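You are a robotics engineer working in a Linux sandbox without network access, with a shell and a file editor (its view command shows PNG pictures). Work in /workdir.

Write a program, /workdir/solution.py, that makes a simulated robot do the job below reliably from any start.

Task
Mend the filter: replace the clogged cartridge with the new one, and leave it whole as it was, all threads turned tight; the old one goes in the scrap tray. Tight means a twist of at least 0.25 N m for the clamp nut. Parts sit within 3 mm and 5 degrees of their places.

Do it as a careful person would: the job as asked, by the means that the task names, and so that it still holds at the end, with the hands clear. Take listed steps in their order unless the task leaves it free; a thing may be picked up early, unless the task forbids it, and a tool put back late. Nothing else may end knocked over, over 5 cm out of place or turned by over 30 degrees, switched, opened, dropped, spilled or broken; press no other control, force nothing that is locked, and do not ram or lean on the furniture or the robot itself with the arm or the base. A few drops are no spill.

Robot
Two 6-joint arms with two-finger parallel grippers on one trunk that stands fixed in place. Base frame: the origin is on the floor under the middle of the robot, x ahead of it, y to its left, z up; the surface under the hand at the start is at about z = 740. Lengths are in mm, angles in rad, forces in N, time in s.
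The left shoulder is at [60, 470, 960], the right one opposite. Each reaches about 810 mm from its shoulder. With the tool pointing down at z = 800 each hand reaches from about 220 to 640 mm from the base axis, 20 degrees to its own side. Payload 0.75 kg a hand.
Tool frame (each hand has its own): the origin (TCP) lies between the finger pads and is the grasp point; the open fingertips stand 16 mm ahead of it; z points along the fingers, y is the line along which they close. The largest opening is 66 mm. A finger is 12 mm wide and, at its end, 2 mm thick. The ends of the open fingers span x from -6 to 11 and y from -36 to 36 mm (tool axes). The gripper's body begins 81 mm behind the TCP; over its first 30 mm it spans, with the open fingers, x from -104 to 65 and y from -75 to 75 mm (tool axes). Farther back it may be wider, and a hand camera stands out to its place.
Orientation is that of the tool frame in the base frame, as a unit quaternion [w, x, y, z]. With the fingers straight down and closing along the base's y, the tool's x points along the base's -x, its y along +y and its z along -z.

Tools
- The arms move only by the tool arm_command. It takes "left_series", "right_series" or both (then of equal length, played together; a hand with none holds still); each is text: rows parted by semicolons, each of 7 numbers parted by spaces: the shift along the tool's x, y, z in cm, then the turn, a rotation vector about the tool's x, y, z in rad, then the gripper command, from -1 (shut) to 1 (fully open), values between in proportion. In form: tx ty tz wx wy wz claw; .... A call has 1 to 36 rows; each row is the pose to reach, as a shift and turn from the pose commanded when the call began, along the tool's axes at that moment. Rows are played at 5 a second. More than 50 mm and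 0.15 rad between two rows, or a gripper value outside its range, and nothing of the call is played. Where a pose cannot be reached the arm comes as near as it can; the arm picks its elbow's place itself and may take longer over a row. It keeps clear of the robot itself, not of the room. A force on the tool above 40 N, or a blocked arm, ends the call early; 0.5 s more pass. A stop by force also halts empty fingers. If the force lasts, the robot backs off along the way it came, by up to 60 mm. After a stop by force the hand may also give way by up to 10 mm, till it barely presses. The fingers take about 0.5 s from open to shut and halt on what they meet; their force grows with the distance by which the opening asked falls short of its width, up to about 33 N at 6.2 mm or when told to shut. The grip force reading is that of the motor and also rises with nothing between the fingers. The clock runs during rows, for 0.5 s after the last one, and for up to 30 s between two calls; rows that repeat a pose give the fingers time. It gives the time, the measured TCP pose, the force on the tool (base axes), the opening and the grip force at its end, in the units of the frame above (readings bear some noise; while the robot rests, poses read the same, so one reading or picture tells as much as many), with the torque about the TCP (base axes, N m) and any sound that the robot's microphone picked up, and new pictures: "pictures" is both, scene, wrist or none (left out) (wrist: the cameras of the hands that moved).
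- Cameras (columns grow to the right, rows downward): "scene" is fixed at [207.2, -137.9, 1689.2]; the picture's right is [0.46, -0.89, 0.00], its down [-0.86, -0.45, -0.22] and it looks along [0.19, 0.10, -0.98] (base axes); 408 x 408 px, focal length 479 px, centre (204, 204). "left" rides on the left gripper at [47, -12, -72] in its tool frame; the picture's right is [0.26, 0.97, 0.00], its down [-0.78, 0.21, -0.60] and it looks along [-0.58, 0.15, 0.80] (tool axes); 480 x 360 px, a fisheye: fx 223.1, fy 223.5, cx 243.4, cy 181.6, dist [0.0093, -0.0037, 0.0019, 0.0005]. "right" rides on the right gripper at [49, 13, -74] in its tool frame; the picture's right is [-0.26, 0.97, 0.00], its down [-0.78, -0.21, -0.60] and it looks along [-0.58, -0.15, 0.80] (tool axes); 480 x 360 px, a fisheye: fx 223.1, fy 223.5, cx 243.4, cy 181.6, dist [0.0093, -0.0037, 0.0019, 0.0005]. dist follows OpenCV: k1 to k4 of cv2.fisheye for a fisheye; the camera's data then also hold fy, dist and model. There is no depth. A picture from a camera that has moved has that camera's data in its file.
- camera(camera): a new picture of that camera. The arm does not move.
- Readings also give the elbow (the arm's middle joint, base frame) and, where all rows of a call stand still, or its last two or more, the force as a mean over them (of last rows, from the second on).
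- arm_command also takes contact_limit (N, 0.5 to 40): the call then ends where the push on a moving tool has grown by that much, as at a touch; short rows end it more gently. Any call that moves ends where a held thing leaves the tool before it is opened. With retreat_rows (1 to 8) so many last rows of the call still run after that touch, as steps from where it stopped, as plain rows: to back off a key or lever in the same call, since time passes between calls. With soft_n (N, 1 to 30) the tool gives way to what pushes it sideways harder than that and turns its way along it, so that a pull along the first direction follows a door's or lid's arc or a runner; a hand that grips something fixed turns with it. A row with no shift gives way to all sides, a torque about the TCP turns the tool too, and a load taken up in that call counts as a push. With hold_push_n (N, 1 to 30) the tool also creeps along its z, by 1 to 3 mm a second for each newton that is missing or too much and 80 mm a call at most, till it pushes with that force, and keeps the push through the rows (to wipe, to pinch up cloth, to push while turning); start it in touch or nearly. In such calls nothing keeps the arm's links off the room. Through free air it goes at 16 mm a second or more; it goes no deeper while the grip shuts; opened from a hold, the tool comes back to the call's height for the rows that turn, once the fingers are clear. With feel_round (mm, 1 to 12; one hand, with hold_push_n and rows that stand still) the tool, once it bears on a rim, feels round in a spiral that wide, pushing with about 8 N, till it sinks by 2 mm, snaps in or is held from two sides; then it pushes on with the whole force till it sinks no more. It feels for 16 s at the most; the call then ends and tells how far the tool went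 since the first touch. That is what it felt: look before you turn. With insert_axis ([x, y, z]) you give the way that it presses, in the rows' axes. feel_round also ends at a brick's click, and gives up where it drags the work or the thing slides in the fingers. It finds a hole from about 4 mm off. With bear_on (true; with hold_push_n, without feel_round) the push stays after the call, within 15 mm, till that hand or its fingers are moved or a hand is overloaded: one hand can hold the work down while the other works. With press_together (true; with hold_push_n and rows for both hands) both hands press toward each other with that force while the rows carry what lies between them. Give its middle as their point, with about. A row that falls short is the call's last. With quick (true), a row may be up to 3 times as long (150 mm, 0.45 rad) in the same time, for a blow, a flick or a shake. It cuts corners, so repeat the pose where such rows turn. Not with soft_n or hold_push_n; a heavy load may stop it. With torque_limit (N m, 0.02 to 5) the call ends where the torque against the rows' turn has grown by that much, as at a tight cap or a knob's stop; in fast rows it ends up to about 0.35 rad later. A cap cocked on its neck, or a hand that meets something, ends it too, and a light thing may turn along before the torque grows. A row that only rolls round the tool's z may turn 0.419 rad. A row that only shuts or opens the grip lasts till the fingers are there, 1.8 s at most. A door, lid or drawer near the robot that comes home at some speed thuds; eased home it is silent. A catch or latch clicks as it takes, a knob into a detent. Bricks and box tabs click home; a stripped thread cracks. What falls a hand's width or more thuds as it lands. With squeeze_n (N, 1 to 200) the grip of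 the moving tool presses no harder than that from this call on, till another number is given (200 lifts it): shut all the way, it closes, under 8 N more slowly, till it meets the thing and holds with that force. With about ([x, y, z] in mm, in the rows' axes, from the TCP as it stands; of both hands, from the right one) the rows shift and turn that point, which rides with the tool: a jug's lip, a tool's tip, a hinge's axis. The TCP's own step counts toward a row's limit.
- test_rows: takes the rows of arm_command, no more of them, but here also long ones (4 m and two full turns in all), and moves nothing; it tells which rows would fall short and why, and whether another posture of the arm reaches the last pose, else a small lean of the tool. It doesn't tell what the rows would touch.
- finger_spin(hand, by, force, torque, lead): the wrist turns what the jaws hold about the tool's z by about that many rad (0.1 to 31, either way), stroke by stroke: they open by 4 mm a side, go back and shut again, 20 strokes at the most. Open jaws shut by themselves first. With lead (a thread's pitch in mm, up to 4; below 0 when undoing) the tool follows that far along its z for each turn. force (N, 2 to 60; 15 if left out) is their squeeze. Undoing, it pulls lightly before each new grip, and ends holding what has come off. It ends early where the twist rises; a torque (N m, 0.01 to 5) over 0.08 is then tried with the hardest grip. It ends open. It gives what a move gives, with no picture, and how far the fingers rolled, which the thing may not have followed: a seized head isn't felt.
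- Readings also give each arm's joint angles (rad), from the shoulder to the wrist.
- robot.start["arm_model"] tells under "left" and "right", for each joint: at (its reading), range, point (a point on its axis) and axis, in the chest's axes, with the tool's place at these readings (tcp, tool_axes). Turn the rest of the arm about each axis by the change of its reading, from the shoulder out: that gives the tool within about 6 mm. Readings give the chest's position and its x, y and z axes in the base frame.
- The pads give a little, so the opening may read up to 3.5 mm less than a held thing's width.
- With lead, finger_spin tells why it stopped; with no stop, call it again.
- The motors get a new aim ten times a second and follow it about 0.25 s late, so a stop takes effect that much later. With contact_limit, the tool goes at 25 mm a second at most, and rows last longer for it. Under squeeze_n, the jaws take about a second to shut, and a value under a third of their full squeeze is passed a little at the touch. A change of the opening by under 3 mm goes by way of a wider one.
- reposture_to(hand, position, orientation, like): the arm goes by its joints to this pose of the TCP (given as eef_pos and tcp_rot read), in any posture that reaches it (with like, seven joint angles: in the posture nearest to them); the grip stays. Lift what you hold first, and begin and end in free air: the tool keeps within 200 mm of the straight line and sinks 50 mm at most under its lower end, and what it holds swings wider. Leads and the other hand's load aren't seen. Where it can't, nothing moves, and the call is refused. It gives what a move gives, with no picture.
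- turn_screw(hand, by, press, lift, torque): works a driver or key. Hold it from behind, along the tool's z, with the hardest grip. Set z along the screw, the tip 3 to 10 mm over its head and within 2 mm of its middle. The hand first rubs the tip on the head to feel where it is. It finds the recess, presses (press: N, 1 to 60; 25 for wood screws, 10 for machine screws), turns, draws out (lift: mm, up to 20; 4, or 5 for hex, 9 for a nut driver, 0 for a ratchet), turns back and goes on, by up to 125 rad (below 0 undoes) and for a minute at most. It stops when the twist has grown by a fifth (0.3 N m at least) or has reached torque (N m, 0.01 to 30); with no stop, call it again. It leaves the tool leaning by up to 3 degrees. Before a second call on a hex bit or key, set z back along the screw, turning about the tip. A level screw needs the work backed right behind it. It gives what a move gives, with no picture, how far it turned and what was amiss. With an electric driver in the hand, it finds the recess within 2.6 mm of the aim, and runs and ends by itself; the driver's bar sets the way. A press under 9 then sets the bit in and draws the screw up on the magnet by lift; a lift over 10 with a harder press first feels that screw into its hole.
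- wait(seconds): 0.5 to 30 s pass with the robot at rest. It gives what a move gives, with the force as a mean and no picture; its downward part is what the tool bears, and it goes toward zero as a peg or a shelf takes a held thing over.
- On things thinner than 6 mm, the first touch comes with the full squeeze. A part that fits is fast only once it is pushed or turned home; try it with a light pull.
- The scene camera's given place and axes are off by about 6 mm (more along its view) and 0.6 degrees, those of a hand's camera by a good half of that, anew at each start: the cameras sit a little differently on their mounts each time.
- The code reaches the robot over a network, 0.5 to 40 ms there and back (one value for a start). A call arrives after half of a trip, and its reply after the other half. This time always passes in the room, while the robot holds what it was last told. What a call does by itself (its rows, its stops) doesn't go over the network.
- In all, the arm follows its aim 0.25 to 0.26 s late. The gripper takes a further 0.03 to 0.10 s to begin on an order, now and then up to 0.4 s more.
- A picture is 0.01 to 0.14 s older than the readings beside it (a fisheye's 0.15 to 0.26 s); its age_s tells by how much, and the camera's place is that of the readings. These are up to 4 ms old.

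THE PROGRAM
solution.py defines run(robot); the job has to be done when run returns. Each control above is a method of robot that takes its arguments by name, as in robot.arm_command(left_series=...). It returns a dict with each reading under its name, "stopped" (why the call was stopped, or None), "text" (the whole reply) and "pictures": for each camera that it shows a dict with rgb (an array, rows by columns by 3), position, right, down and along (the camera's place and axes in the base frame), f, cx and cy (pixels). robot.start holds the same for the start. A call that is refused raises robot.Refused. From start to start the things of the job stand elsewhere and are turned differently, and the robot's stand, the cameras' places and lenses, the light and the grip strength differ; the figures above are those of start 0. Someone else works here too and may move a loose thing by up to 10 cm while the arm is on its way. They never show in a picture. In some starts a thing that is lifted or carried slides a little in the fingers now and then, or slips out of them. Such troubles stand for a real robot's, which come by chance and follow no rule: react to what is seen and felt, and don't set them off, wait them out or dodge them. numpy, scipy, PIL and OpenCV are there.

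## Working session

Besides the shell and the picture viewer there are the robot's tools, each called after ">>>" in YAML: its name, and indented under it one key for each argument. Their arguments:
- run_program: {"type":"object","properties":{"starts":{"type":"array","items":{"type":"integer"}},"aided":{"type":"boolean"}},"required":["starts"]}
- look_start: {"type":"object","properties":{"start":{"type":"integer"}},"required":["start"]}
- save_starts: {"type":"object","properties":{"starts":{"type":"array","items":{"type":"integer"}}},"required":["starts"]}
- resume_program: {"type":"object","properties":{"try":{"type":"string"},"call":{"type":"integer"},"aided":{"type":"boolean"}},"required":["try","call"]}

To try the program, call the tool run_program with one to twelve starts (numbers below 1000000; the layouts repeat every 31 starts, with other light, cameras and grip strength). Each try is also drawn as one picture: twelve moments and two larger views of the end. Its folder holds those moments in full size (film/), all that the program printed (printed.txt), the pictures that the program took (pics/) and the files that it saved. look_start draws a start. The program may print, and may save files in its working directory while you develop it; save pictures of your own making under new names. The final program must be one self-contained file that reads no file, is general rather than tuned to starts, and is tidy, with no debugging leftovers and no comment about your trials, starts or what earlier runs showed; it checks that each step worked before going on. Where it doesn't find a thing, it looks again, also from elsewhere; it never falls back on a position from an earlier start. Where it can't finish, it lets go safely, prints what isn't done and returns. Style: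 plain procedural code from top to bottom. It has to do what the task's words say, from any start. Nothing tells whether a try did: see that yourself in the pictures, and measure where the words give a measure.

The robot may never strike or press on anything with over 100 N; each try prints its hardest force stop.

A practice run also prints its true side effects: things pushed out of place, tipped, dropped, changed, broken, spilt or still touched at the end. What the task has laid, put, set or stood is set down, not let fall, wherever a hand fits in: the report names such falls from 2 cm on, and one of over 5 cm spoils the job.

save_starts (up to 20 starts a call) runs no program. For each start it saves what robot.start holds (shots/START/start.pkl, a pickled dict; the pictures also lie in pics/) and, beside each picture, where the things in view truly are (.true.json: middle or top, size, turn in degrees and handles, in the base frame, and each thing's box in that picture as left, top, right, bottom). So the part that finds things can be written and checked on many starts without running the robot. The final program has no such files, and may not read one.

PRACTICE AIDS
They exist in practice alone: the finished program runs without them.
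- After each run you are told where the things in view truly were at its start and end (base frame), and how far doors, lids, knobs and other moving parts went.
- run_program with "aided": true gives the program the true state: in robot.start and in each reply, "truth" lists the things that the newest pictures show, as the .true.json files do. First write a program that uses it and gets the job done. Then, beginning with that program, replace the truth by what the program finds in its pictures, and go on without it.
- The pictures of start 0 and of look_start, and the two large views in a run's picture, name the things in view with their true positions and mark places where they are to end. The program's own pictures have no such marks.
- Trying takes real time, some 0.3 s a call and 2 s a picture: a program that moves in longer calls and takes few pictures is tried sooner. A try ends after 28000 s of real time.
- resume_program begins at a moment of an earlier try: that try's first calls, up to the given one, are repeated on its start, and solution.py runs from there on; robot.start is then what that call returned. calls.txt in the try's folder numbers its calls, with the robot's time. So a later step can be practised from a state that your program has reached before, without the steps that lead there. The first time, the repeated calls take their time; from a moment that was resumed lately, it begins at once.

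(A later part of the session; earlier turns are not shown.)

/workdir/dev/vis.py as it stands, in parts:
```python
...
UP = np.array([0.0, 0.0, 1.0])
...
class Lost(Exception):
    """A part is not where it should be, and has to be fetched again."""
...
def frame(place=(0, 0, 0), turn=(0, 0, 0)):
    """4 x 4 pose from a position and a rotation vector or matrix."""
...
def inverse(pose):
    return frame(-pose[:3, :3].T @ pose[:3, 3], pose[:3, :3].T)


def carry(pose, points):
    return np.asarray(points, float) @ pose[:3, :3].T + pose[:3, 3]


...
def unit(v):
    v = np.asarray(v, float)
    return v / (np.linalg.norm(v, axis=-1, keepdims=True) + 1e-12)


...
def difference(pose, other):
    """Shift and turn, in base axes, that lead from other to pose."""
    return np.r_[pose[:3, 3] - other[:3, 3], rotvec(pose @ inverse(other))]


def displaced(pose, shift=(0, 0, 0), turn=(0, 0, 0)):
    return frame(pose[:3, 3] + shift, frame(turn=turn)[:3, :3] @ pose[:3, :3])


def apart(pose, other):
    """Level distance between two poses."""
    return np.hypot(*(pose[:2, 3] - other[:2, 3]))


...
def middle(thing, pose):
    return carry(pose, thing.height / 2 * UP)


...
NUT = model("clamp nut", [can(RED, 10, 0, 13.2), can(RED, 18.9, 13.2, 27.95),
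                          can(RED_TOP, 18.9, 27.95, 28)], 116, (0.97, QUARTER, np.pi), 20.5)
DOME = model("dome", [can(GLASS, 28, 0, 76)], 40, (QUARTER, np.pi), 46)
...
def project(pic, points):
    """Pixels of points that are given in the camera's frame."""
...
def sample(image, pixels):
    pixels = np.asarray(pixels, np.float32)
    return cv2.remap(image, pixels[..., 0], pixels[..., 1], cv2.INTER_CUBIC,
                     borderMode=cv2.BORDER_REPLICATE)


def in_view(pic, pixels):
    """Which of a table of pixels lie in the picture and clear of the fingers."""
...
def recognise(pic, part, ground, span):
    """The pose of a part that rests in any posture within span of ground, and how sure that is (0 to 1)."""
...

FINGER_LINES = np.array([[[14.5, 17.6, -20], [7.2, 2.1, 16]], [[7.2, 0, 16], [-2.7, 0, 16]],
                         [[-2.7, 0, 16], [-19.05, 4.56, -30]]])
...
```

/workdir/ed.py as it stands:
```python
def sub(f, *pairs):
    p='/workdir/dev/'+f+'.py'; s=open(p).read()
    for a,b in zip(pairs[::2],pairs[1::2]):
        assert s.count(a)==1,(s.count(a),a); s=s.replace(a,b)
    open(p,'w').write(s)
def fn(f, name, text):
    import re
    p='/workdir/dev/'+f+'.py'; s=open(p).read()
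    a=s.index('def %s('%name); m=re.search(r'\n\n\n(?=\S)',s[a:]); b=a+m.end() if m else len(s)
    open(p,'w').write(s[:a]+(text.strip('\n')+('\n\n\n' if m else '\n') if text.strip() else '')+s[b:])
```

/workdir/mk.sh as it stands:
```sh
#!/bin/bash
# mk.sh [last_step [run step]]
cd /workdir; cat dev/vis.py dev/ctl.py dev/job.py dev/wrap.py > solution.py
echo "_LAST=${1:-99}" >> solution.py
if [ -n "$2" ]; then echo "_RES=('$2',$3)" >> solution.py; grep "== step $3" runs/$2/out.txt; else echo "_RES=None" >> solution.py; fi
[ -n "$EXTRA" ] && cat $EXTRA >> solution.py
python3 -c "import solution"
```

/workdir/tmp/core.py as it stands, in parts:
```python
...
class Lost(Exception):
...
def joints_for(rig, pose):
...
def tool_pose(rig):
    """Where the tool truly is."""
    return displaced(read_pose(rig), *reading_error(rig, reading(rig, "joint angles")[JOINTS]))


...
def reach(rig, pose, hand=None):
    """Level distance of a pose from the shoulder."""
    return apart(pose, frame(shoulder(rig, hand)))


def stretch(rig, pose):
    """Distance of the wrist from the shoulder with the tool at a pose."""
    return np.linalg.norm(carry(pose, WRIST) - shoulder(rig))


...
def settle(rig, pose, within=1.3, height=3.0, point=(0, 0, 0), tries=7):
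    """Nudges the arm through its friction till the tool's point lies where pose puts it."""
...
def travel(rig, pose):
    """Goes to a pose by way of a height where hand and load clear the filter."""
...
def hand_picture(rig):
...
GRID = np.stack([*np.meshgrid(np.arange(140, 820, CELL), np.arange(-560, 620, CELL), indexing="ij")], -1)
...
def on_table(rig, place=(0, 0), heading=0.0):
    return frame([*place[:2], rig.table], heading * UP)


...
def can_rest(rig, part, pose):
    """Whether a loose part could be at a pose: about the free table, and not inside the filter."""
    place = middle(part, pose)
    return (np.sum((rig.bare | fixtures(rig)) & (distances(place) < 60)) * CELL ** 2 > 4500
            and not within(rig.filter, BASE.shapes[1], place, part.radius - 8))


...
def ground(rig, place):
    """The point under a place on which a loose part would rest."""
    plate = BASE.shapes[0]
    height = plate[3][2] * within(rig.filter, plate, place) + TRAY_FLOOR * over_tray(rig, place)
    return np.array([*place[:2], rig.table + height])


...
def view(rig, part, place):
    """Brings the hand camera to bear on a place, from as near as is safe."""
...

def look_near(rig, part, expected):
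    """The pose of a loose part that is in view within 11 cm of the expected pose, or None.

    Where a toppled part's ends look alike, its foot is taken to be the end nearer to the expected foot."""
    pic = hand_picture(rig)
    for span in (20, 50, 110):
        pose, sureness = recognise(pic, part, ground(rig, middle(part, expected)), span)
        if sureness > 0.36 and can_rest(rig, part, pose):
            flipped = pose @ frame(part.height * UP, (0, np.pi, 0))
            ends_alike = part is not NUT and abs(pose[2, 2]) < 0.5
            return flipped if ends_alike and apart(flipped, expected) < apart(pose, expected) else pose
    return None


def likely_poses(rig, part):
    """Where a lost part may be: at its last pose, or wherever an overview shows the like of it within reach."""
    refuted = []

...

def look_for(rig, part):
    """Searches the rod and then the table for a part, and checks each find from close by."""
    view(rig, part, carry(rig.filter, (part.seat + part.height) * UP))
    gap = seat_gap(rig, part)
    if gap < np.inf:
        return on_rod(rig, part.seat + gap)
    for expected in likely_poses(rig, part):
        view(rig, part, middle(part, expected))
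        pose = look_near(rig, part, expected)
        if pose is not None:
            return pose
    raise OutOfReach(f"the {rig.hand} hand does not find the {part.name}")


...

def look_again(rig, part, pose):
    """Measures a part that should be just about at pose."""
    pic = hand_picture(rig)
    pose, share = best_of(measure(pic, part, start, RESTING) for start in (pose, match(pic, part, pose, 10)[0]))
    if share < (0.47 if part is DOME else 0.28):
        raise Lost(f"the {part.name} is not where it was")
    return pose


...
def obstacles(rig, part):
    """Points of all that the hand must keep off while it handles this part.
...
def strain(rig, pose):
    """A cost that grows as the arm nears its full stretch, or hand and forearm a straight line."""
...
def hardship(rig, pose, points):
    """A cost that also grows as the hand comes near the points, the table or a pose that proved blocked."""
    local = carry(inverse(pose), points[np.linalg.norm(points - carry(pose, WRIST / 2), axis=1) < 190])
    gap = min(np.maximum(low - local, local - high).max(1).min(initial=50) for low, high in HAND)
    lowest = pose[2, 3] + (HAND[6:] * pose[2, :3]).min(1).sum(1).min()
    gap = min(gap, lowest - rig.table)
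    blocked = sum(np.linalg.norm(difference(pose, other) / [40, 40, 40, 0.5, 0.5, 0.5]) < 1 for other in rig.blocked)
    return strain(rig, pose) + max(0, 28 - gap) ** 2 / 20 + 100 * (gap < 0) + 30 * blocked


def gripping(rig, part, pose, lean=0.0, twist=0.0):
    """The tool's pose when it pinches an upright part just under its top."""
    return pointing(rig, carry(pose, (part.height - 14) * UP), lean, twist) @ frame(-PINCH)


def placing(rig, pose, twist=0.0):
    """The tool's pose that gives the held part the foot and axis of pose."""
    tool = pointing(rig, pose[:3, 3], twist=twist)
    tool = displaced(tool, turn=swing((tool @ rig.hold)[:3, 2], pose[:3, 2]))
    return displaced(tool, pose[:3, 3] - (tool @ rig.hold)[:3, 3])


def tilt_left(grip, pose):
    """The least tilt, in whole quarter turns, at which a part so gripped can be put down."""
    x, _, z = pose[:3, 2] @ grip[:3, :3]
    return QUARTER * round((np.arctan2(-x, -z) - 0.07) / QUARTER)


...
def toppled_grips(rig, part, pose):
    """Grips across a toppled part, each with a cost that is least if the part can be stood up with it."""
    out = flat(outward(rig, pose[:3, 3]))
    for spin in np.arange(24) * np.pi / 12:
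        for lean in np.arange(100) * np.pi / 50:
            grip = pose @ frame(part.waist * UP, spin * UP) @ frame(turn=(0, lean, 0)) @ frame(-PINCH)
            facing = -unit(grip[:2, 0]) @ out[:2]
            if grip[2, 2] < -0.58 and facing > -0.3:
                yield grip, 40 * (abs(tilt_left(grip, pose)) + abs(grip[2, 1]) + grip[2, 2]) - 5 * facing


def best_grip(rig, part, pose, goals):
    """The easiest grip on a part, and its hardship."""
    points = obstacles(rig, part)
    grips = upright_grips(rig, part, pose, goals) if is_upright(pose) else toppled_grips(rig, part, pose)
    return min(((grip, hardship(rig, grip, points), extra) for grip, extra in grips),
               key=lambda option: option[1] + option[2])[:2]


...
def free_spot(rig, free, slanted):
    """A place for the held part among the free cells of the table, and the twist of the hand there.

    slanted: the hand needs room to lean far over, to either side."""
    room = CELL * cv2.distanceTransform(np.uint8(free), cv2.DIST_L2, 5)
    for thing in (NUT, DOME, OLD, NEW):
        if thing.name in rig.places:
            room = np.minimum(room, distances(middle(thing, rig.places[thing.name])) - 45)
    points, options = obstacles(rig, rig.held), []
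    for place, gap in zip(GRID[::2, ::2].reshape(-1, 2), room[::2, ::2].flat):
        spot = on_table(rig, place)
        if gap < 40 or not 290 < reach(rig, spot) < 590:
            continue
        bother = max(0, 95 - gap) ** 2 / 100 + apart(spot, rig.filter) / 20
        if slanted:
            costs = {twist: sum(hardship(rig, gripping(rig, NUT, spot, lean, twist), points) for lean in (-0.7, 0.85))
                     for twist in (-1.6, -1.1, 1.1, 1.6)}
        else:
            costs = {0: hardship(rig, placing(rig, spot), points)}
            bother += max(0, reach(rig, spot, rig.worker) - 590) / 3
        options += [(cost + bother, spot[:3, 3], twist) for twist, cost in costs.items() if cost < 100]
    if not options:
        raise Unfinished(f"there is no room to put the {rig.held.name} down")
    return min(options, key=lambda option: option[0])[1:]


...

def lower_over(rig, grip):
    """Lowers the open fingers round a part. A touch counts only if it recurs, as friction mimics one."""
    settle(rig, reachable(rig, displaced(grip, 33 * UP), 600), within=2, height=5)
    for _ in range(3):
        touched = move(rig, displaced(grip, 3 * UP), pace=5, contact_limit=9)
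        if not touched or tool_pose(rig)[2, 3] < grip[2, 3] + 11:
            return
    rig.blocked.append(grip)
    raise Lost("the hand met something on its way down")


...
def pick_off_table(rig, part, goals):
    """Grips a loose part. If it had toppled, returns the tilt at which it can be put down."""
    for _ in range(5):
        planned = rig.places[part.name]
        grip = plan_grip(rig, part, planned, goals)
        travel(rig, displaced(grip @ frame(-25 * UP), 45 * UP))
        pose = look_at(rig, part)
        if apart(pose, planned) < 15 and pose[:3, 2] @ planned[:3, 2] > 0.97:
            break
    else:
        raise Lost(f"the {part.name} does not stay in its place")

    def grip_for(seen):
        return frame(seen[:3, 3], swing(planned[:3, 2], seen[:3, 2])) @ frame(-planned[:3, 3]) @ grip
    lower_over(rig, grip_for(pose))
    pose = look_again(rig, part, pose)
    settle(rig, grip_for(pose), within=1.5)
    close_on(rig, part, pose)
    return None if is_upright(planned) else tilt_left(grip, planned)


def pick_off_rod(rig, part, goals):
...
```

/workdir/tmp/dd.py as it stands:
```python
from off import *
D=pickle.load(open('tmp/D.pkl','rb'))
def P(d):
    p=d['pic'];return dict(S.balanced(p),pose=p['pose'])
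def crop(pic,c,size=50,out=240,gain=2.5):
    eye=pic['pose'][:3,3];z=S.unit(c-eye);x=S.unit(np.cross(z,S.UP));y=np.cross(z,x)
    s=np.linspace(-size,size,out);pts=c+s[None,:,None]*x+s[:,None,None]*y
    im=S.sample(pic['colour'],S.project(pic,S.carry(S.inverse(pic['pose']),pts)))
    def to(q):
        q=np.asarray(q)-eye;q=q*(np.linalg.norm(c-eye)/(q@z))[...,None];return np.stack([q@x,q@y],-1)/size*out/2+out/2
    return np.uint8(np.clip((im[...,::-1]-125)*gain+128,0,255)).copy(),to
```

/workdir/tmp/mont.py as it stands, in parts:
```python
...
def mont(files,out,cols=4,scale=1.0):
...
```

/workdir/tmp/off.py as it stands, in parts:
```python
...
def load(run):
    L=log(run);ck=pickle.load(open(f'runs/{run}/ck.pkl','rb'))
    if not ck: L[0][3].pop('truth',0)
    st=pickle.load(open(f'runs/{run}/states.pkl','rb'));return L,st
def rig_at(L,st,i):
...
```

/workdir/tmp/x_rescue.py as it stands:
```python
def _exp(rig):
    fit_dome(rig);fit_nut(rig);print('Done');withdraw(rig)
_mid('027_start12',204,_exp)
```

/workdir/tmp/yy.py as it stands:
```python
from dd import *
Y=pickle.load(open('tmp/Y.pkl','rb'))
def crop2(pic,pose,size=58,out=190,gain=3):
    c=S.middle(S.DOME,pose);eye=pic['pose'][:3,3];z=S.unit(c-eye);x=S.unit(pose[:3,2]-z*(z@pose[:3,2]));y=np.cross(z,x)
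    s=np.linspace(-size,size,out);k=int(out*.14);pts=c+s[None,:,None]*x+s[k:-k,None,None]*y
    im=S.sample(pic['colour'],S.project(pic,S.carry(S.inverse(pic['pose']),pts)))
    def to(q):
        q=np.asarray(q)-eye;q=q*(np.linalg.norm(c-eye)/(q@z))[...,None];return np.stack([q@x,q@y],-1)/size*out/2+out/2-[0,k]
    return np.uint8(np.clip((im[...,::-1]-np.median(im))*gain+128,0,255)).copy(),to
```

View /workdir/tmp/a.png

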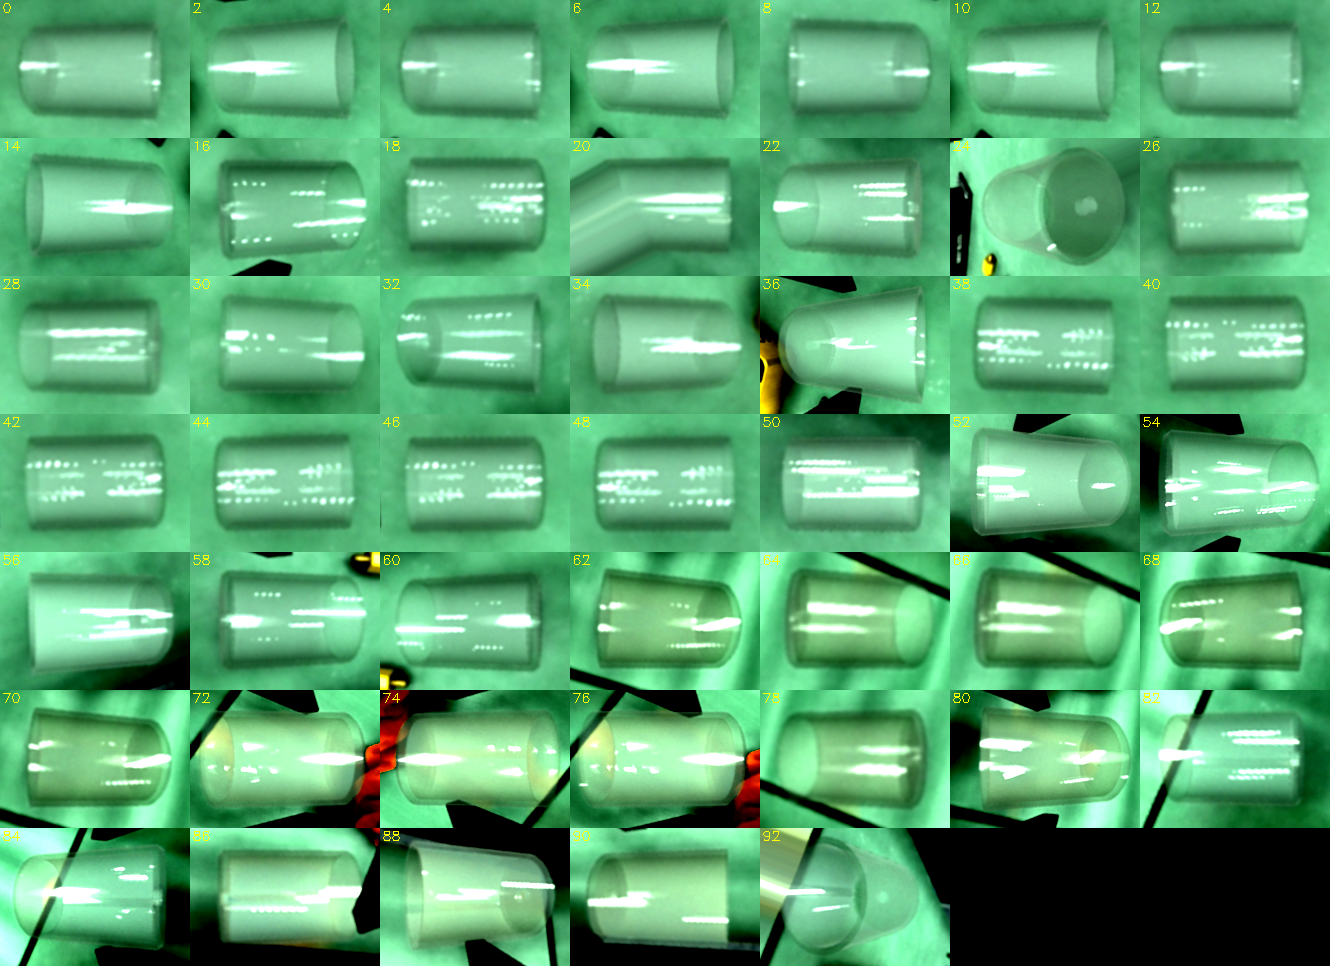

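```bash
cd /workdir && cat > tmp/t32.py <<'E'
from yy import *
def ends(pic,pose):
    local=S.inverse(pic['pose'])@pose;eye=S.inverse(local)[:3,3]
    across=S.unit(np.cross(eye,S.UP));up=np.cross(S.UP,across)
    u,v=np.meshgrid(np.linspace(-15,15,13),np.linspace(-15,15,7));disc=u[...,None]*across+v[...,None]*up
    raw=cv2.GaussianBlur(np.float32(pic['rgb']),(0,0),.7)
    def chroma(z):
        px=S.project(pic,S.carry(local,disc+z*S.UP));c=S.sample(pic['colour'],px);ok=S.in_view(pic,px)
        return np.median((c[...,1]-(c[...,0]+c[...,2])/2)[ok]) if ok.mean()>.5 else np.nan
    out=[]
    for z in (1,73):
        k=abs(eye[2]-z)/np.hypot(*eye[:2])
        zz=z+np.sign(38-z)*min(38,5+45*k)
        out+=[k,chroma(z)/chroma(zz)]
    return out
for k,d in enumerate(Y):
    print(k,d['run'][:3],d['i'],'foot %.2f %.2f | top %.2f %.2f'%tuple(ends(P(d),d['pose'])),end='\n' if k%3==2 else '   ||  ')
E
python3 tmp/t32.py
```

```text
0 021 230 foot 0.42 0.96 | top 0.11 0.97   ||  1 021 233 foot 0.65 1.03 | top 0.19 0.92   ||  2 021 235 foot 0.64 1.04 | top 0.18 0.93
3 021 240 foot 0.10 0.94 | top 0.92 1.04   ||  4 021 270 foot 0.42 0.97 | top 0.11 0.97   ||  5 021 273 foot 0.62 1.02 | top 0.17 0.93
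6 021 275 foot 0.63 1.03 | top 0.17 0.94   ||  7 021 281 foot 0.10 0.94 | top 0.92 1.06   ||  8 021 310 foot 0.10 0.99 | top 0.41 0.96
9 021 313 foot 0.63 1.03 | top 0.18 0.94   ||  10 021 315 foot 0.63 1.03 | top 0.18 0.93   ||  11 021 320 foot 0.11 0.95 | top 0.92 1.05
12 021 349 foot 0.44 0.97 | top 0.12 0.96   ||  13 021 352 foot 0.63 1.03 | top 0.17 0.95   ||  14 021 354 foot 0.16 0.96 | top 0.62 1.01
15 021 360 foot 0.94 1.05 | top 0.12 0.93   ||  16 021 380 foot 0.08 0.85 | top 0.50 1.12   ||  17 021 445 foot 0.92 1.14 | top 0.62 0.97
18 021 451 foot 0.10 1.06 | top 0.20 0.94   ||  19 021 489 foot 0.99 1.12 | top 0.68 0.96   ||  20 022 241 foot 0.30 nan | top 0.03 1.01
21 022 248 foot 0.11 0.78 | top 0.43 1.12   ||  22 022 251 foot 0.58 1.11 | top 0.11 0.90   ||  23 022 256 foot 1.08 1.14 | top 0.24 0.79
24 022 274 foot 2.05 1.09 | top 1.14 0.77   ||  25 022 283 foot 0.10 0.90 | top 0.22 1.12   ||  26 022 289 foot 0.12 0.92 | top 0.19 1.08
27 022 252 foot 0.13 1.00 | top 0.20 nan   ||  28 022 271 foot 0.40 1.14 | top 0.10 1.01   ||  29 023 233 foot 0.18 0.86 | top 0.49 1.13
30 023 237 foot 0.00 1.07 | top 0.43 1.09   ||  31 023 242 foot 0.03 1.07 | top 0.82 1.06   ||  32 023 261 foot 0.55 1.03 | top 0.11 0.94
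33 023 267 foot 0.70 1.05 | top 0.03 0.98   ||  34 023 231 foot 0.28 0.95 | top 0.61 1.03   ||  35 023 236 foot 0.04 1.05 | top 0.49 1.01
36 023 241 foot 0.98 1.07 | top 0.11 0.96   ||  37 023 260 foot 0.08 0.83 | top 0.53 1.15   ||  38 023 280 foot 0.18 0.97 | top 0.13 1.05
39 023 285 foot 0.50 1.14 | top 0.07 0.96   ||  40 023 304 foot 0.11 1.05 | top 0.19 0.99   ||  41 023 309 foot 0.08 0.83 | top 0.51 1.14
42 023 328 foot 0.13 1.07 | top 0.17 0.96   ||  43 023 333 foot 0.06 0.86 | top 0.48 1.13   ||  44 023 351 foot 0.19 1.01 | top 0.11 1.05
45 023 356 foot 0.53 1.14 | top 0.08 0.92   ||  46 023 375 foot 0.13 1.06 | top 0.17 0.97   ||  47 023 380 foot 0.49 1.15 | top 0.07 0.94
48 023 399 foot 0.19 1.01 | top 0.11 1.04   ||  49 023 404 foot 0.08 0.84 | top 0.49 1.14   ||  50 023 219 foot 0.23 1.01 | top 0.09 0.95
51 023 223 foot 0.12 0.97 | top 0.32 1.00   ||  52 023 228 foot 0.09 0.97 | top 0.68 1.01   ||  53 023 246 foot 0.05 0.93 | top 0.49 1.15
54 023 251 foot 0.11 0.82 | top 0.68 1.16   ||  55 025 214 foot 0.27 0.93 | top 0.59 nan   ||  56 025 219 foot 0.07 0.97 | top 0.54 0.90
57 025 224 foot 1.01 0.90 | top 0.15 0.87   ||  58 025 242 foot 0.07 0.84 | top 0.52 1.22   ||  59 025 260 foot 0.03 1.07 | top 0.28 1.00
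60 025 265 foot 0.52 1.23 | top 0.08 0.95   ||  61 028 78 foot 0.57 1.37 | top 0.26 0.84   ||  62 028 82 foot 0.12 0.92 | top 0.57 1.02
63 028 84 foot 0.58 1.05 | top 0.13 0.95   ||  64 028 92 foot 0.19 0.81 | top 0.51 1.38   ||  65 028 98 foot 0.54 1.06 | top 0.10 0.92
66 028 106 foot 0.20 0.82 | top 0.53 1.39   ||  67 028 111 foot 0.54 1.06 | top 0.10 0.96   ||  68 028 113 foot 0.55 1.07 | top 0.11 0.94
69 028 121 foot 0.21 0.83 | top 0.53 1.38   ||  70 028 126 foot 0.11 0.94 | top 0.56 1.03   ||  71 028 229 foot 0.36 0.91 | top 0.08 1.04
72 028 234 foot 0.34 0.93 | top 0.42 0.92   ||  73 028 295 foot 0.08 1.03 | top 0.36 0.90   ||  74 028 300 foot 0.43 0.92 | top 0.31 0.96
75 028 358 foot 0.09 1.04 | top 0.35 0.94   ||  76 028 363 foot 0.37 0.93 | top 0.40 0.95   ||  77 028 420 foot 2.08 1.11 | top 1.13 0.99
78 029 82 foot 0.57 1.37 | top 0.26 0.85   ||  79 029 86 foot 0.55 1.06 | top 0.11 0.94   ||  80 029 91 foot 0.12 0.96 | top 0.62 1.04
81 030 82 foot 0.26 0.82 | top 0.57 1.36   ||  82 030 138 foot 0.38 1.02 | top 0.08 0.89   ||  83 030 141 foot 0.49 1.06 | top 0.03 0.88
84 030 146 foot 0.70 1.17 | top 0.04 0.93   ||  85 030 158 foot 0.29 nan | top 0.03 0.96   ||  86 030 162 foot 0.06 0.93 | top 0.39 0.99
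87 030 167 foot 0.61 0.88 | top 0.15 0.99   ||  88 030 173 foot 0.17 0.97 | top 0.79 0.90   ||  89 030 191 foot 0.04 1.01 | top 0.35 0.91
90 030 195 foot 0.47 0.94 | top 0.02 1.03   ||  91 030 200 foot 0.92 0.93 | top 0.13 0.97   ||  92 030 226 foot 0.99 0.88 | top 1.95 1.08
```

```bash
cd /workdir && python3 - <<'E'
from ed import *
sub('vis','''FINGER_LINES = np''','''def foot_is_open(pic, pose):
    """Whether the toppled dome's pose is the right way round: the mat looks greener through the open end."""
    seen = inverse(pic["pose"]) @ pose
    eye = inverse(seen)[:3, 3]
    square = np.stack(np.meshgrid(np.linspace(-15, 15, 9), np.linspace(-15, 15, 9), 0), -1)[:, :, 0]

    def green(height):
        return max(1, np.median(sample(pic["colour"], project(pic, carry(seen, square + height * UP))) @ [-1, 2, -1]))
    foot, top = (green(end) / green(end + inward * min(38, 5 + 45 * abs(eye[2] - end) / np.hypot(*eye[:2])))
                 for end, inward in ((1, 1), (DOME.height - 3, -1)))
    return foot - top > np.clip((eye[2] - DOME.height / 2) / 300, -0.125, 0.125)


FINGER_LINES = np''')
fn('job','look_near','''
def look_near(rig, part, expected):
    """The pose of a loose part that is in view within 11 cm of the expected pose, or None."""
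    pic = hand_picture(rig)
    for span in (20, 50, 110):
        pose, sureness = recognise(pic, part, ground(rig, middle(part, expected)), span)
        if sureness > 0.36 and can_rest(rig, part, pose):
            break
    else:
        return None
    if part is NUT or abs(pose[2, 2]) > 0.5:
        return pose
    end_for_end = pose @ frame(part.height * UP, (0, np.pi, 0))
    if part is DOME and (part.name not in rig.places or abs(expected[2, 2]) > 0.5):
        return pose if foot_is_open(pic, pose) else end_for_end
    return min(pose, end_for_end, key=lambda option: apart(option, expected))
''')
E
cat > tmp/t33.py <<'E'
from yy import *
ims=[]
for k,d in enumerate(Y):
    pic=P(d);p=d['pose'];q=p@S.frame(76*S.UP,(0,np.pi,0));a,b=S.foot_is_open(pic,p),S.foot_is_open(pic,q)
    if 'look_again' in d['tag'] or k in(4,5,6,9,10,12,13,14,42,44,46,48,66,69): continue
    im,to=crop2(pic,p if a else q,out=170,gain=3.5);cv2.putText(im,'%d%s%s'%(k,'' if a!=b else '?',' F' if 'look_for' in d['tag'] else ''),(2,12),0,.45,(0,255,255));ims.append(im)
mont(ims,'tmp/a.png',8,1)
E
python3 tmp/t33.py; cat tmp/t23.py
```

```text
from off import *
L,st=load(sys.argv[1]);ims=[]
def hmap(rig,part):
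    P=S.obstacles(rig,part);H=np.zeros(S.GRID.shape[:2])
    ij=np.clip(np.round((P[:,:2]-S.GRID[0,0])/8).astype(int),0,np.array(H.shape)-1);np.maximum.at(H,(ij[:,0],ij[:,1]),P[:,2]-rig.table)
    im=cv2.applyColorMap(np.uint8(np.clip(H,0,255)),cv2.COLORMAP_JET);im[H==0]=90;im[(H==0)&rig.bare]=255
    return im[::-1,::-1]
for i in map(int,sys.argv[2:]):
    rig,pic,W,T=rig_at(L,st,i)
    if not ims: ims.append(cv2.resize(hmap(rig,S.DOME)[:,-114:],(480,360),interpolation=0))
    ims.append(np.uint8(np.clip(pic['colour'][...,::-1],0,255)))
mont(ims,'tmp/a.png',3,0.8)
```

View /workdir/tmp/a.png

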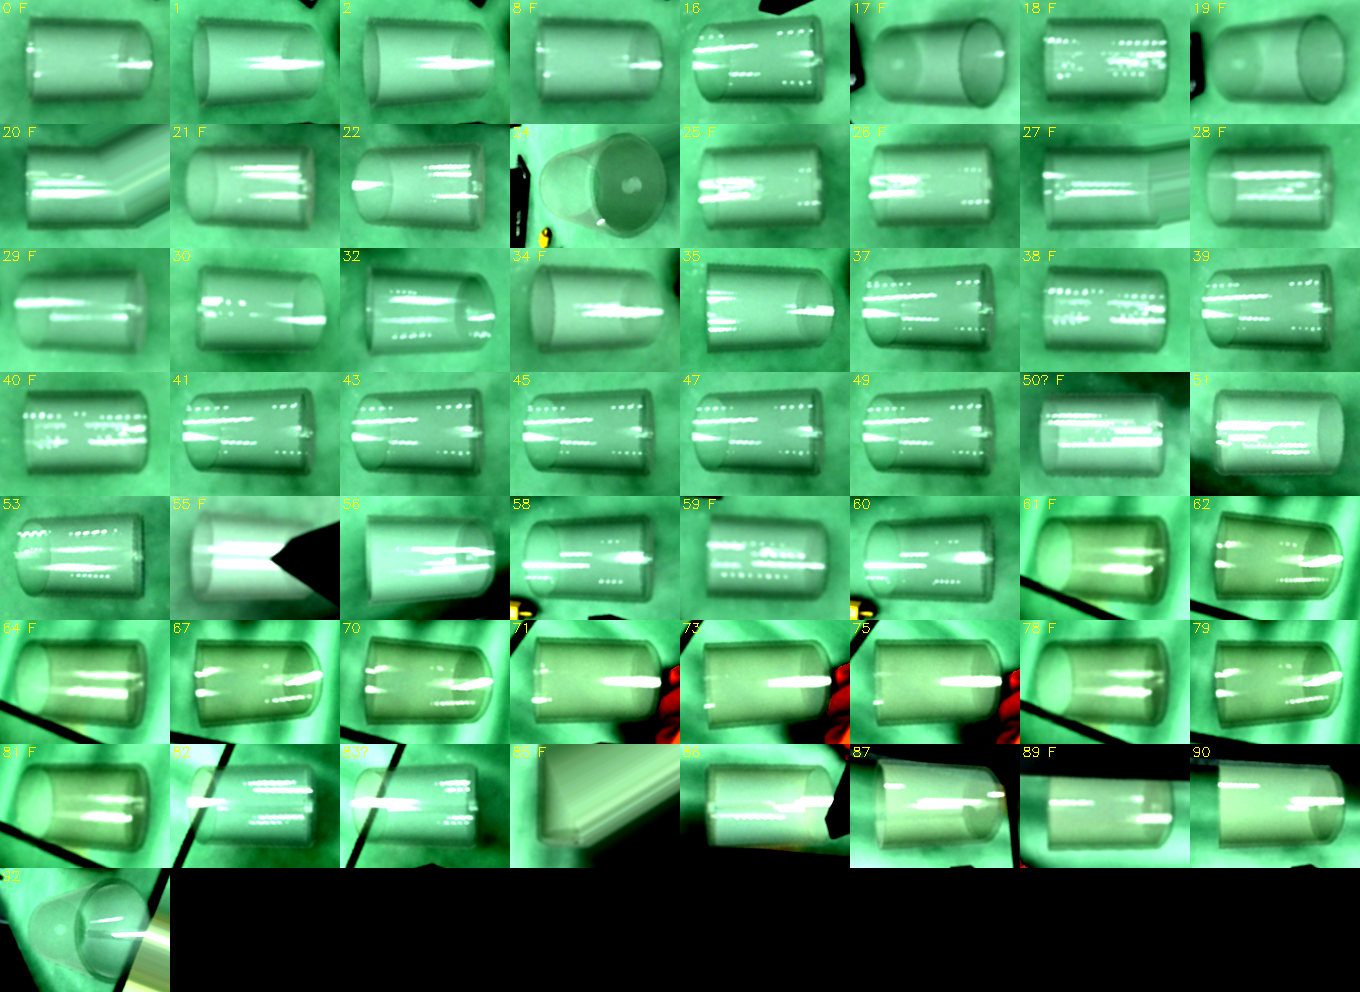

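```bash
cd /workdir && cat > tmp/t34.py <<'E'
from off import *
def hmap(rig,part):
    P=S.obstacles(rig,part);H=np.zeros(S.GRID.shape[:2])
    ij=np.clip(np.round((P[:,:2]-S.GRID[0,0])/8).astype(int),0,np.array(H.shape)-1);np.maximum.at(H,(ij[:,0],ij[:,1]),P[:,2]-rig.table)
    im=cv2.applyColorMap(np.uint8(np.clip(H,0,255)),cv2.COLORMAP_JET);im[H==0]=90;im[(H==0)&rig.bare]=255
    return im
L,st=load(sys.argv[1]);rig,pic,W,T=rig_at(L,st,int(sys.argv[2]));im=hmap(rig,S.DOME)
room=8*cv2.distanceTransform(np.uint8(rig.bare),cv2.DIST_L2,5);pts=S.obstacles(rig,S.DOME);o=[]
for i in range(0,room.shape[0],2):
    for j in range(0,room.shape[1],2):
        spot=S.on_table(rig,S.GRID[i,j])
        if room[i,j]<40 or not 290<S.reach(rig,spot)<590: continue
        c={t:[round(S.hardship(rig,S.gripping(rig,S.NUT,spot,l,t),pts)) for l in(-.7,.85)] for t in(-1.6,-1.1,1.1,1.6)}
        t=min(c,key=lambda t:sum(c[t]));o.append((sum(c[t]),S.GRID[i,j].tolist(),round(room[i,j]),t,c[t]))
        im[i,j]=(0,200,0) if sum(c[t])<100 else (0,0,200)
for x in sorted(o)[:14]: print(x)
cv2.imwrite('tmp/a.png',cv2.resize(im[::-1,::-1],None,fx=5,fy=5,interpolation=0))
E
python3 tmp/t34.py 030_start12 213
```

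```text
(71, [284.0, -224.0], 64, 1.1, [29, 42])
(71, [284.0, -208.0], 70, 1.1, [38, 33])
(82, [284.0, -192.0], 67, 1.1, [35, 47])
(190, [268.0, -208.0], 69, 1.1, [161, 29])
(195, [268.0, -224.0], 66, 1.1, [154, 41])
(197, [380.0, -224.0], 48, 1.6, [159, 38])
(198, [284.0, -176.0], 64, 1.1, [37, 161])
(200, [284.0, -240.0], 48, 1.1, [31, 169])
(201, [300.0, -208.0], 58, 1.1, [164, 37])
(201, [332.0, -224.0], 51, 1.1, [161, 40])
(204, [316.0, -224.0], 58, 1.1, [162, 42])
(204, [316.0, -208.0], 45, 1.1, [170, 34])
(206, [300.0, -224.0], 67, 1.1, [163, 43])
(216, [204.0, -96.0], 40, 1.6, [192, 24])
```

View /workdir/tmp/a.png

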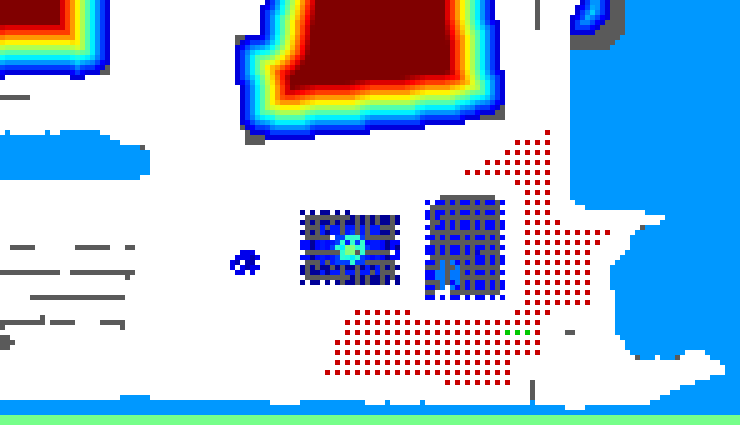

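```bash
cd /workdir && cat > tmp/t35.py <<'E'
from off import *
L,st=load('030_start12');rig,pic,W,T=rig_at(L,st,213)
print(np.round(L[0][3]['arm_model']['right']['range'],2).tolist())
room=8*cv2.distanceTransform(np.uint8(rig.bare),cv2.DIST_L2,5);pts=S.obstacles(rig,S.DOME);o=[]
for i in range(0,room.shape[0],2):
    for j in range(0,room.shape[1],2):
        spot=S.on_table(rig,S.GRID[i,j])
        if room[i,j]<40 or not 290<S.reach(rig,spot)<590: continue
        c={t:[round(S.hardship(rig,S.gripping(rig,S.NUT,spot,l,t),pts)) for l in(-.7,.85)] for t in np.round(np.linspace(-2,2,11),1).tolist()}
        t=min(c,key=lambda t:sum(c[t]));o.append((sum(c[t]),S.GRID[i,j].tolist(),round(room[i,j]),t,c[t]))
for x in sorted(o)[:30:2]:
    g=[S.gripping(rig,S.NUT,S.on_table(rig,x[1]),l,x[3]) for l in(-.7,.85)]
    print(x,[np.round(S.joints_for(rig,p),1).tolist() for p in g],round(S.stretch(rig,g[0])))
E
python3 tmp/t35.py; grep -h "#26[0-9]\|#25[0-9]\|#17[0-9]\|#18[0-2]\|#9[0-9] \|#11[0-9]\|#12[0-2]" runs/030_start12/out.txt | grep -v recognise | cut -c1-220; grep -n "force on the tool\|blocked" runs/030_start12/out.txt | cut -c1-250
```

```text
[[-3.05, 3.05], [-1.82, 1.22], [0.0, 0.0], [0.03, 3.11], [-3.05, 3.05], [-1.83, 2.2], [-3.05, 3.05]]
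(96, [268.0, -192.0], 75, 0.8, [19, 77]) [[1.1, 0.8, 1.6, -0.4, 1.4, -0.4], [0.5, 0.5, 2.4, 1.7, 0.8, -2.9]] 454
(98, [268.0, -208.0], 69, 0.8, [21, 77]) [[1.1, 0.7, 1.7, -0.4, 1.3, -0.4], [0.4, 0.5, 2.4, 1.7, 0.8, -2.9]] 442
(101, [268.0, -224.0], 66, 0.8, [22, 79]) [[1.1, 0.7, 1.8, -0.4, 1.3, -0.4], [0.4, 0.5, 2.5, 1.7, 0.8, -3.0]] 430
(102, [252.0, -80.0], 85, 0.4, [17, 85]) [[1.2, 1.1, 1.0, -0.2, 1.8, -0.3], [0.9, 0.6, 2.3, 2.3, 0.6, -2.9]] 563
(103, [252.0, -64.0], 82, 0.4, [22, 81]) [[1.2, 1.2, 0.8, -0.2, 1.8, -0.3], [0.9, 0.6, 2.2, 2.3, 0.6, -2.8]] 578
(108, [252.0, -48.0], 82, 0.4, [30, 78]) [[1.2, 1.2, 0.6, -0.2, 1.9, -0.3], [1.0, 0.6, 2.2, 2.3, 0.6, -2.8]] 592
(115, [348.0, -272.0], 67, -0.4, [18, 97]) [[0.5, 0.8, 1.5, 0.2, 1.5, 0.2], [0.9, 0.5, 2.6, 0.7, -0.8, -0.0]] 479
(118, [268.0, -96.0], 82, 0.4, [36, 82]) [[1.2, 1.1, 1.0, -0.2, 1.7, -0.3], [0.9, 0.6, 2.3, 2.3, 0.6, -2.9]] 557
(171, [284.0, -208.0], 70, 1.2, [150, 21]) [[1.2, 0.7, 1.8, -0.6, 1.2, -0.5], [0.4, 0.6, 2.2, 1.2, 0.9, -2.7]] 416
(181, [364.0, -240.0], 64, 2.0, [160, 21]) [[1.0, 0.6, 2.1, -1.1, 0.8, -0.7], [0.3, 0.9, 1.5, 0.6, 1.4, -2.6]] 351
(185, [364.0, -256.0], 80, 2.0, [151, 34]) [[1.0, 0.6, 2.1, -1.1, 0.8, -0.7], [0.3, 0.8, 1.6, 0.6, 1.4, -2.6]] 342
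(188, [284.0, -192.0], 67, -2.0, [149, 39]) [[0.5, 0.5, 2.2, 1.2, 0.8, 0.6], [1.2, 0.8, 1.7, -0.6, 1.4, 2.7]] 328
(190, [380.0, -272.0], 88, 2.0, [22, 168]) [[0.9, 0.6, 2.1, -1.1, 0.8, -0.7], [0.2, 0.8, 1.6, 0.6, 1.4, -2.6]] 346
(192, [332.0, -240.0], 67, 2.0, [171, 21]) [[1.1, 0.5, 2.2, -1.2, 0.8, -0.6], [0.4, 0.8, 1.7, 0.6, 1.4, -2.7]] 328
(197, [332.0, -224.0], 51, 1.2, [161, 36]) [[1.0, 0.7, 1.7, -0.6, 1.2, -0.6], [0.3, 0.6, 2.1, 1.2, 0.9, -2.6]] 437
#91 look_again dome at [ 310.6 -286.   766.9] tilt 90 hd 16 err [-4.4 -5.  -2.1] tilt 90
#93 settle n=2 miss [-0.8  0.6 -0.4 -0.2  0.3  0.9]
#94 close_on t402 tcp [ 324.2 -282.6  773.6] ax [-37.7 -10.6] op 55.6 F [-0.4 -0.2  3.2] foot [-143.8 -356.7   27.9]
#94 free_spot [ 284.  -208.   738.9] twist 1.1
#99 check_hold [30.9 -0.1 43.6] [-39.9   0.1] dome at [ 270.9 -178.   905.4] tilt 43 hd 114 err [-3.1 -0.   2.4] tilt 137
#111 plan_grip lean 0.76 twist 0.91 stretch 452 cost 30
#118 settle n=2 miss [-0.  -0.9 -1.   0.2 -0.  -0.4]
#121 look_again dome at [ 278.6 -203.4  777.5] tilt 180 hd 24 err [-7.4 -0.4 -0.5] tilt 180
#121 settle n=0 miss [ 0.   0.9 -2.5  0.5 -0.5  0.1]
#122 close_on t442 tcp [ 277.1 -198.5  778.3] ax [  9.1 -38.4] op 56.7 F [-1.9 -2.6  3.2] foot [-138.7 -263.5   76.3]
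#122 free_spot [ 284.  -208.   738.9] twist 1.1
#170 settle n=3 miss [-1.3 -1.  -1.8 -0.4  0.3  0. ]
   #171 lower_over/move/push  ["right hand out of reach, approached as far as the arm can: row 1 (row 1: the arm would meet the robot's body; short by 4.0 mm and 0.0 rad)"] t506 tcp [ 210.3 -324.   809. ] ax [-28.3  -3.1
#173 look_again dome at [ 203.  -317.7  766.4] tilt 90 hd -83 err [-3.  -0.7 -1.6] tilt 90
   #174 settle/nudge/push  ["right hand out of reach, approached as far as the arm can: row 3 (row 3: the arm would meet the robot's body; short by 4.0 mm and 0.0 rad)"] t509 tcp [ 210.1 -325.4  791.3] ax [-28.3  -3.6] o
   #175 settle/nudge/push  ["right hand out of reach, approached as far as the arm can: row 1 (row 1: the arm would meet the robot's body; short by 7.0 mm and 0.0 rad)"] t510 tcp [ 210.  -325.5  791.2] ax [-28.4  -3.6] o
   #176 settle/nudge/push  ["right hand out of reach, approached as far as the arm can: row 1 (row 1: the arm would meet the robot's body; short by 7.0 mm and 0.0 rad)"] t510 tcp [ 209.9 -325.5  791.1] ax [-28.4  -3.6] o
   #177 settle/nudge/push  ["right hand out of reach, approached as far as the arm can: row 1 (row 1: the arm would meet the robot's body; short by 6.0 mm and 0.0 rad)"] t511 tcp [ 209.8 -325.6  791.1] ax [-28.4  -3.6] o
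   #178 settle/nudge/push  ["right hand out of reach, approached as far as the arm can: row 1 (row 1: the arm would meet the robot's body; short by 7.0 mm and 0.0 rad)"] t512 tcp [ 209.8 -325.6  791.1] ax [-28.4  -3.6] o
   #179 settle/nudge/push  ["right hand out of reach, approached as far as the arm can: row 1 (row 1: the arm would meet the robot's body; short by 7.0 mm and 0.0 rad)"] t512 tcp [ 209.7 -325.7  791. ] ax [-28.4  -3.6] o
   #180 settle/nudge/push  ["right hand out of reach, approached as far as the arm can: row 1 (row 1: the arm would meet the robot's body; short by 7.0 mm and 0.0 rad)"] t513 tcp [ 209.6 -325.7  791. ] ax [-28.5  -3.7] o
#180 settle n=7 miss [ -1.1   0.6 -16.8   0.1  -0.1   0.1]
#181 close_on t514 tcp [ 210.7 -326.4  790.9] ax [-28.4  -3.4] op 52.4 F [3.1 0.2 5.9] foot [-224.1 -341.    31.3]
#181 free_spot [ 284.  -208.   738.9] twist 1.1
   #182 rise/move/push row 4 (right hand): the held thing left the tool  t517 tcp [ 213.  -327.4  815.7] ax [-28.   -3.2] op 48.4 F [-0.2  0.   1.4] foot [-221.5 -342.    56.1]
#252 plan_grip lean 0.88 twist 1.25 stretch 335 cost 24
#259 look_again dome at [ 285.7 -213.1  777.7] tilt 179 hd 16 err [-1.3 -6.1 -0.3] tilt 180
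   #261 settle/nudge/push row 3 (right hand): the force on the tool passed its limit at 48 N (the readings  t614 tcp [ 300.9 -219.2  829.3] ax [-20.3  40.8] op 65.9 F [-2.1 -1.3  2.2]
#261 settle n=2 miss [-11.7   0.1 -20.9  -2.6  -0.4   2.1]
   #262 lower_over/move/push row 3 (right hand): touch  t616 tcp [ 301.3 -219.7  828.8] ax [-20.4  40.9] op 65.9 F [-1.  -1.3  3.5]
   #263 lower_over/move/push row 4 (right hand): touch  t617 tcp [ 301.4 -218.9  829.3] ax [-20.3  40.9] op 66.0 F [-1.6 -1.1  0.8]
   #264 lower_over/move/push row 4 (right hand): touch  t618 tcp [ 301.7 -219.2  828.6] ax [-20.2  41.1] op 65.9 F [0.9 0.3 1.9]
143:   #261 settle/nudge/push row 3 (right hand): the force on the tool passed its limit at 48 N (the readings  t614 tcp [ 300.9 -219.2  829.3] ax [-20.3  40.8] op 65.9 F [-2.1 -1.3  2.2]
```

```bash
cd /workdir && cat runs/02[57]*/out.txt | grep -B1 "close_on" | grep settle | sed 's/.*miss \[//; s/\]//' | awk '{d=sqrt($1*$1+$2*$2+$3*$3); print int(d)}' | sort -n | uniq -c | tr '\n' ';'; python3 - <<'E'
from ed import *
sub('job','''    """A cost that also grows as the hand comes near the points, the table or a pose that proved blocked."""''','''    """A cost that also grows as the hand comes near the points or the table. From 100 on, the pose is out."""''',
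'''    blocked = sum(np.linalg.norm(difference(pose, other) / [40, 40, 40, 0.5, 0.5, 0.5]) < 1 for other in rig.blocked)
    return strain(rig, pose) + max(0, 28 - gap) ** 2 / 20 + 100 * (gap < 0) + 30 * blocked
''','''    return strain(rig, pose) + max(0, 28 - gap) ** 2 / 20 + 100 * (gap < 0)


def times_blocked(rig, grip):
    return sum(np.linalg.norm(difference(grip, other) / [40, 40, 40, 0.5, 0.5, 0.5]) < 1 for other in rig.blocked)
''',
'''    return min(((grip, hardship(rig, grip, points), extra) for grip, extra in grips),''','''    return min(((grip, hardship(rig, grip, points) + 30 * times_blocked(rig, grip), extra) for grip, extra in grips),''',
'''    """Grips across a toppled part, each with a cost that is least if the part can be stood up with it."""''',
'''    """Grips across a toppled part, each with a cost that is least if it stands the part up and keeps it in view."""''',
'''                yield grip, 40 * (abs(tilt_left(grip, pose)) + abs(grip[2, 1]) + grip[2, 2]) - 5 * facing
''','''                clumsy = abs(tilt_left(grip, pose)) + abs(grip[2, 1]) + grip[2, 2]
                yield grip, 40 * clumsy - 12 * grip[2, 0] - 5 * facing
''',
'''            costs = {twist: sum(hardship(rig, gripping(rig, NUT, spot, lean, twist), points) for lean in (-0.7, 0.85))
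''','''            costs = {twist: [hardship(rig, gripping(rig, NUT, spot, lean, twist), points) for lean in (-0.7, 0.85)]
''',
'''costs = {0: hardship(rig, placing(rig, spot), points)}''','''costs = {0: [hardship(rig, placing(rig, spot), points)]}''',
'''[(cost + bother, spot[:3, 3], twist) for twist, cost in costs.items() if cost < 100]''','''[(sum(cost) + bother, spot[:3, 3], twist) for twist, cost in costs.items() if max(cost) < 100]''',
'''def lower_over(rig, grip):''','''def lower_over(rig, grip, hover=33):''',
'''displaced(grip, 33 * UP), 600), within=2''','''displaced(grip, hover * UP), 600), within=2''',
'''        travel(rig, displaced(grip @ frame(-25 * UP), 45 * UP))
''','''        hover = 60 if part is DOME and planned[2, 2] < -0.5 else 33
        travel(rig, displaced(grip @ frame(-25 * UP), (hover + 12) * UP))
''',
'''    lower_over(rig, grip_for(pose))
''','''    lower_over(rig, grip_for(pose), hover)
''',
'''    settle(rig, grip_for(pose), within=1.5)
''','''    settle(rig, grip_for(pose), within=1.5)
    if np.linalg.norm(difference(grip_for(pose), tool_pose(rig))[:3]) > 12:
        rig.blocked.append(grip)
        raise Lost(f"the hand fell short of the {part.name}")
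''')
E
EXTRA=tmp/x_rescue.py ./mk.sh
```

```text
     61 0;    190 1;    152 2;     56 3;      2 4;
```

>>> resume_program:
  try: "027_start12"
  call: 204
  aided: true

```text
start 12: the program ran to its end; ended at 777 s after 378 calls; force stops 0; side effects: none; picture: runs/031_start12/film.png
truly, at the start (base frame, mm): new cartridge middle [514.0, -12.0, 770.0], turned 98.0 degrees; filter dome middle [415.0, 60.0, 818.0], turned -90.0 degrees; clamp nut middle [415.0, 60.0, 870.0], turned -90.0 degrees; clogged cartridge middle [415.0, 60.0, 818.0], turned -90.0 degrees; scrap top [415.0, -120.0, 744.0], turned -90.0 degrees; scrap tray middle [415.0, -120.0, 757.0], turned -90.0 degrees
truly, at the end (base frame, mm): new cartridge middle [416.0, 59.0, 818.0], turned 116.0 degrees; filter dome middle [415.0, 60.0, 818.0], turned 52.0 degrees; clamp nut middle [415.0, 60.0, 870.0], turned -145.0 degrees; clogged cartridge middle [376.0, -97.0, 774.0], turned -104.0 degrees; scrap top [415.0, -120.0, 744.0], turned -90.0 degrees; orange work t-shirt middle [359.0, -459.0, 782.0], its own corners (two of the hem, then the upper outer ends) [[404.0, -364.0, 742.0], [257.0, -430.0, 742.0], [264.0, -481.0, 753.0], [408.0, -425.0, 741.0]], the middle of its top edge [264.0, -498.0, 742.0], 12% lying open; white hose plug middle [330.0, 409.0, 748.0], turned 90.0 degrees; red hose plug middle [370.0, 409.0, 748.0], turned 90.0 degrees; yellow hose plug middle [410.0, 409.0, 748.0], turned 90.0 degrees; scrap tray middle [415.0, -120.0, 757.0], turned -90.0 degrees
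Trying the other arm: the left hand does not find the dome.
Trying again: the dome is not where it was.
Trying again: the dome is not where it was.
Done
```

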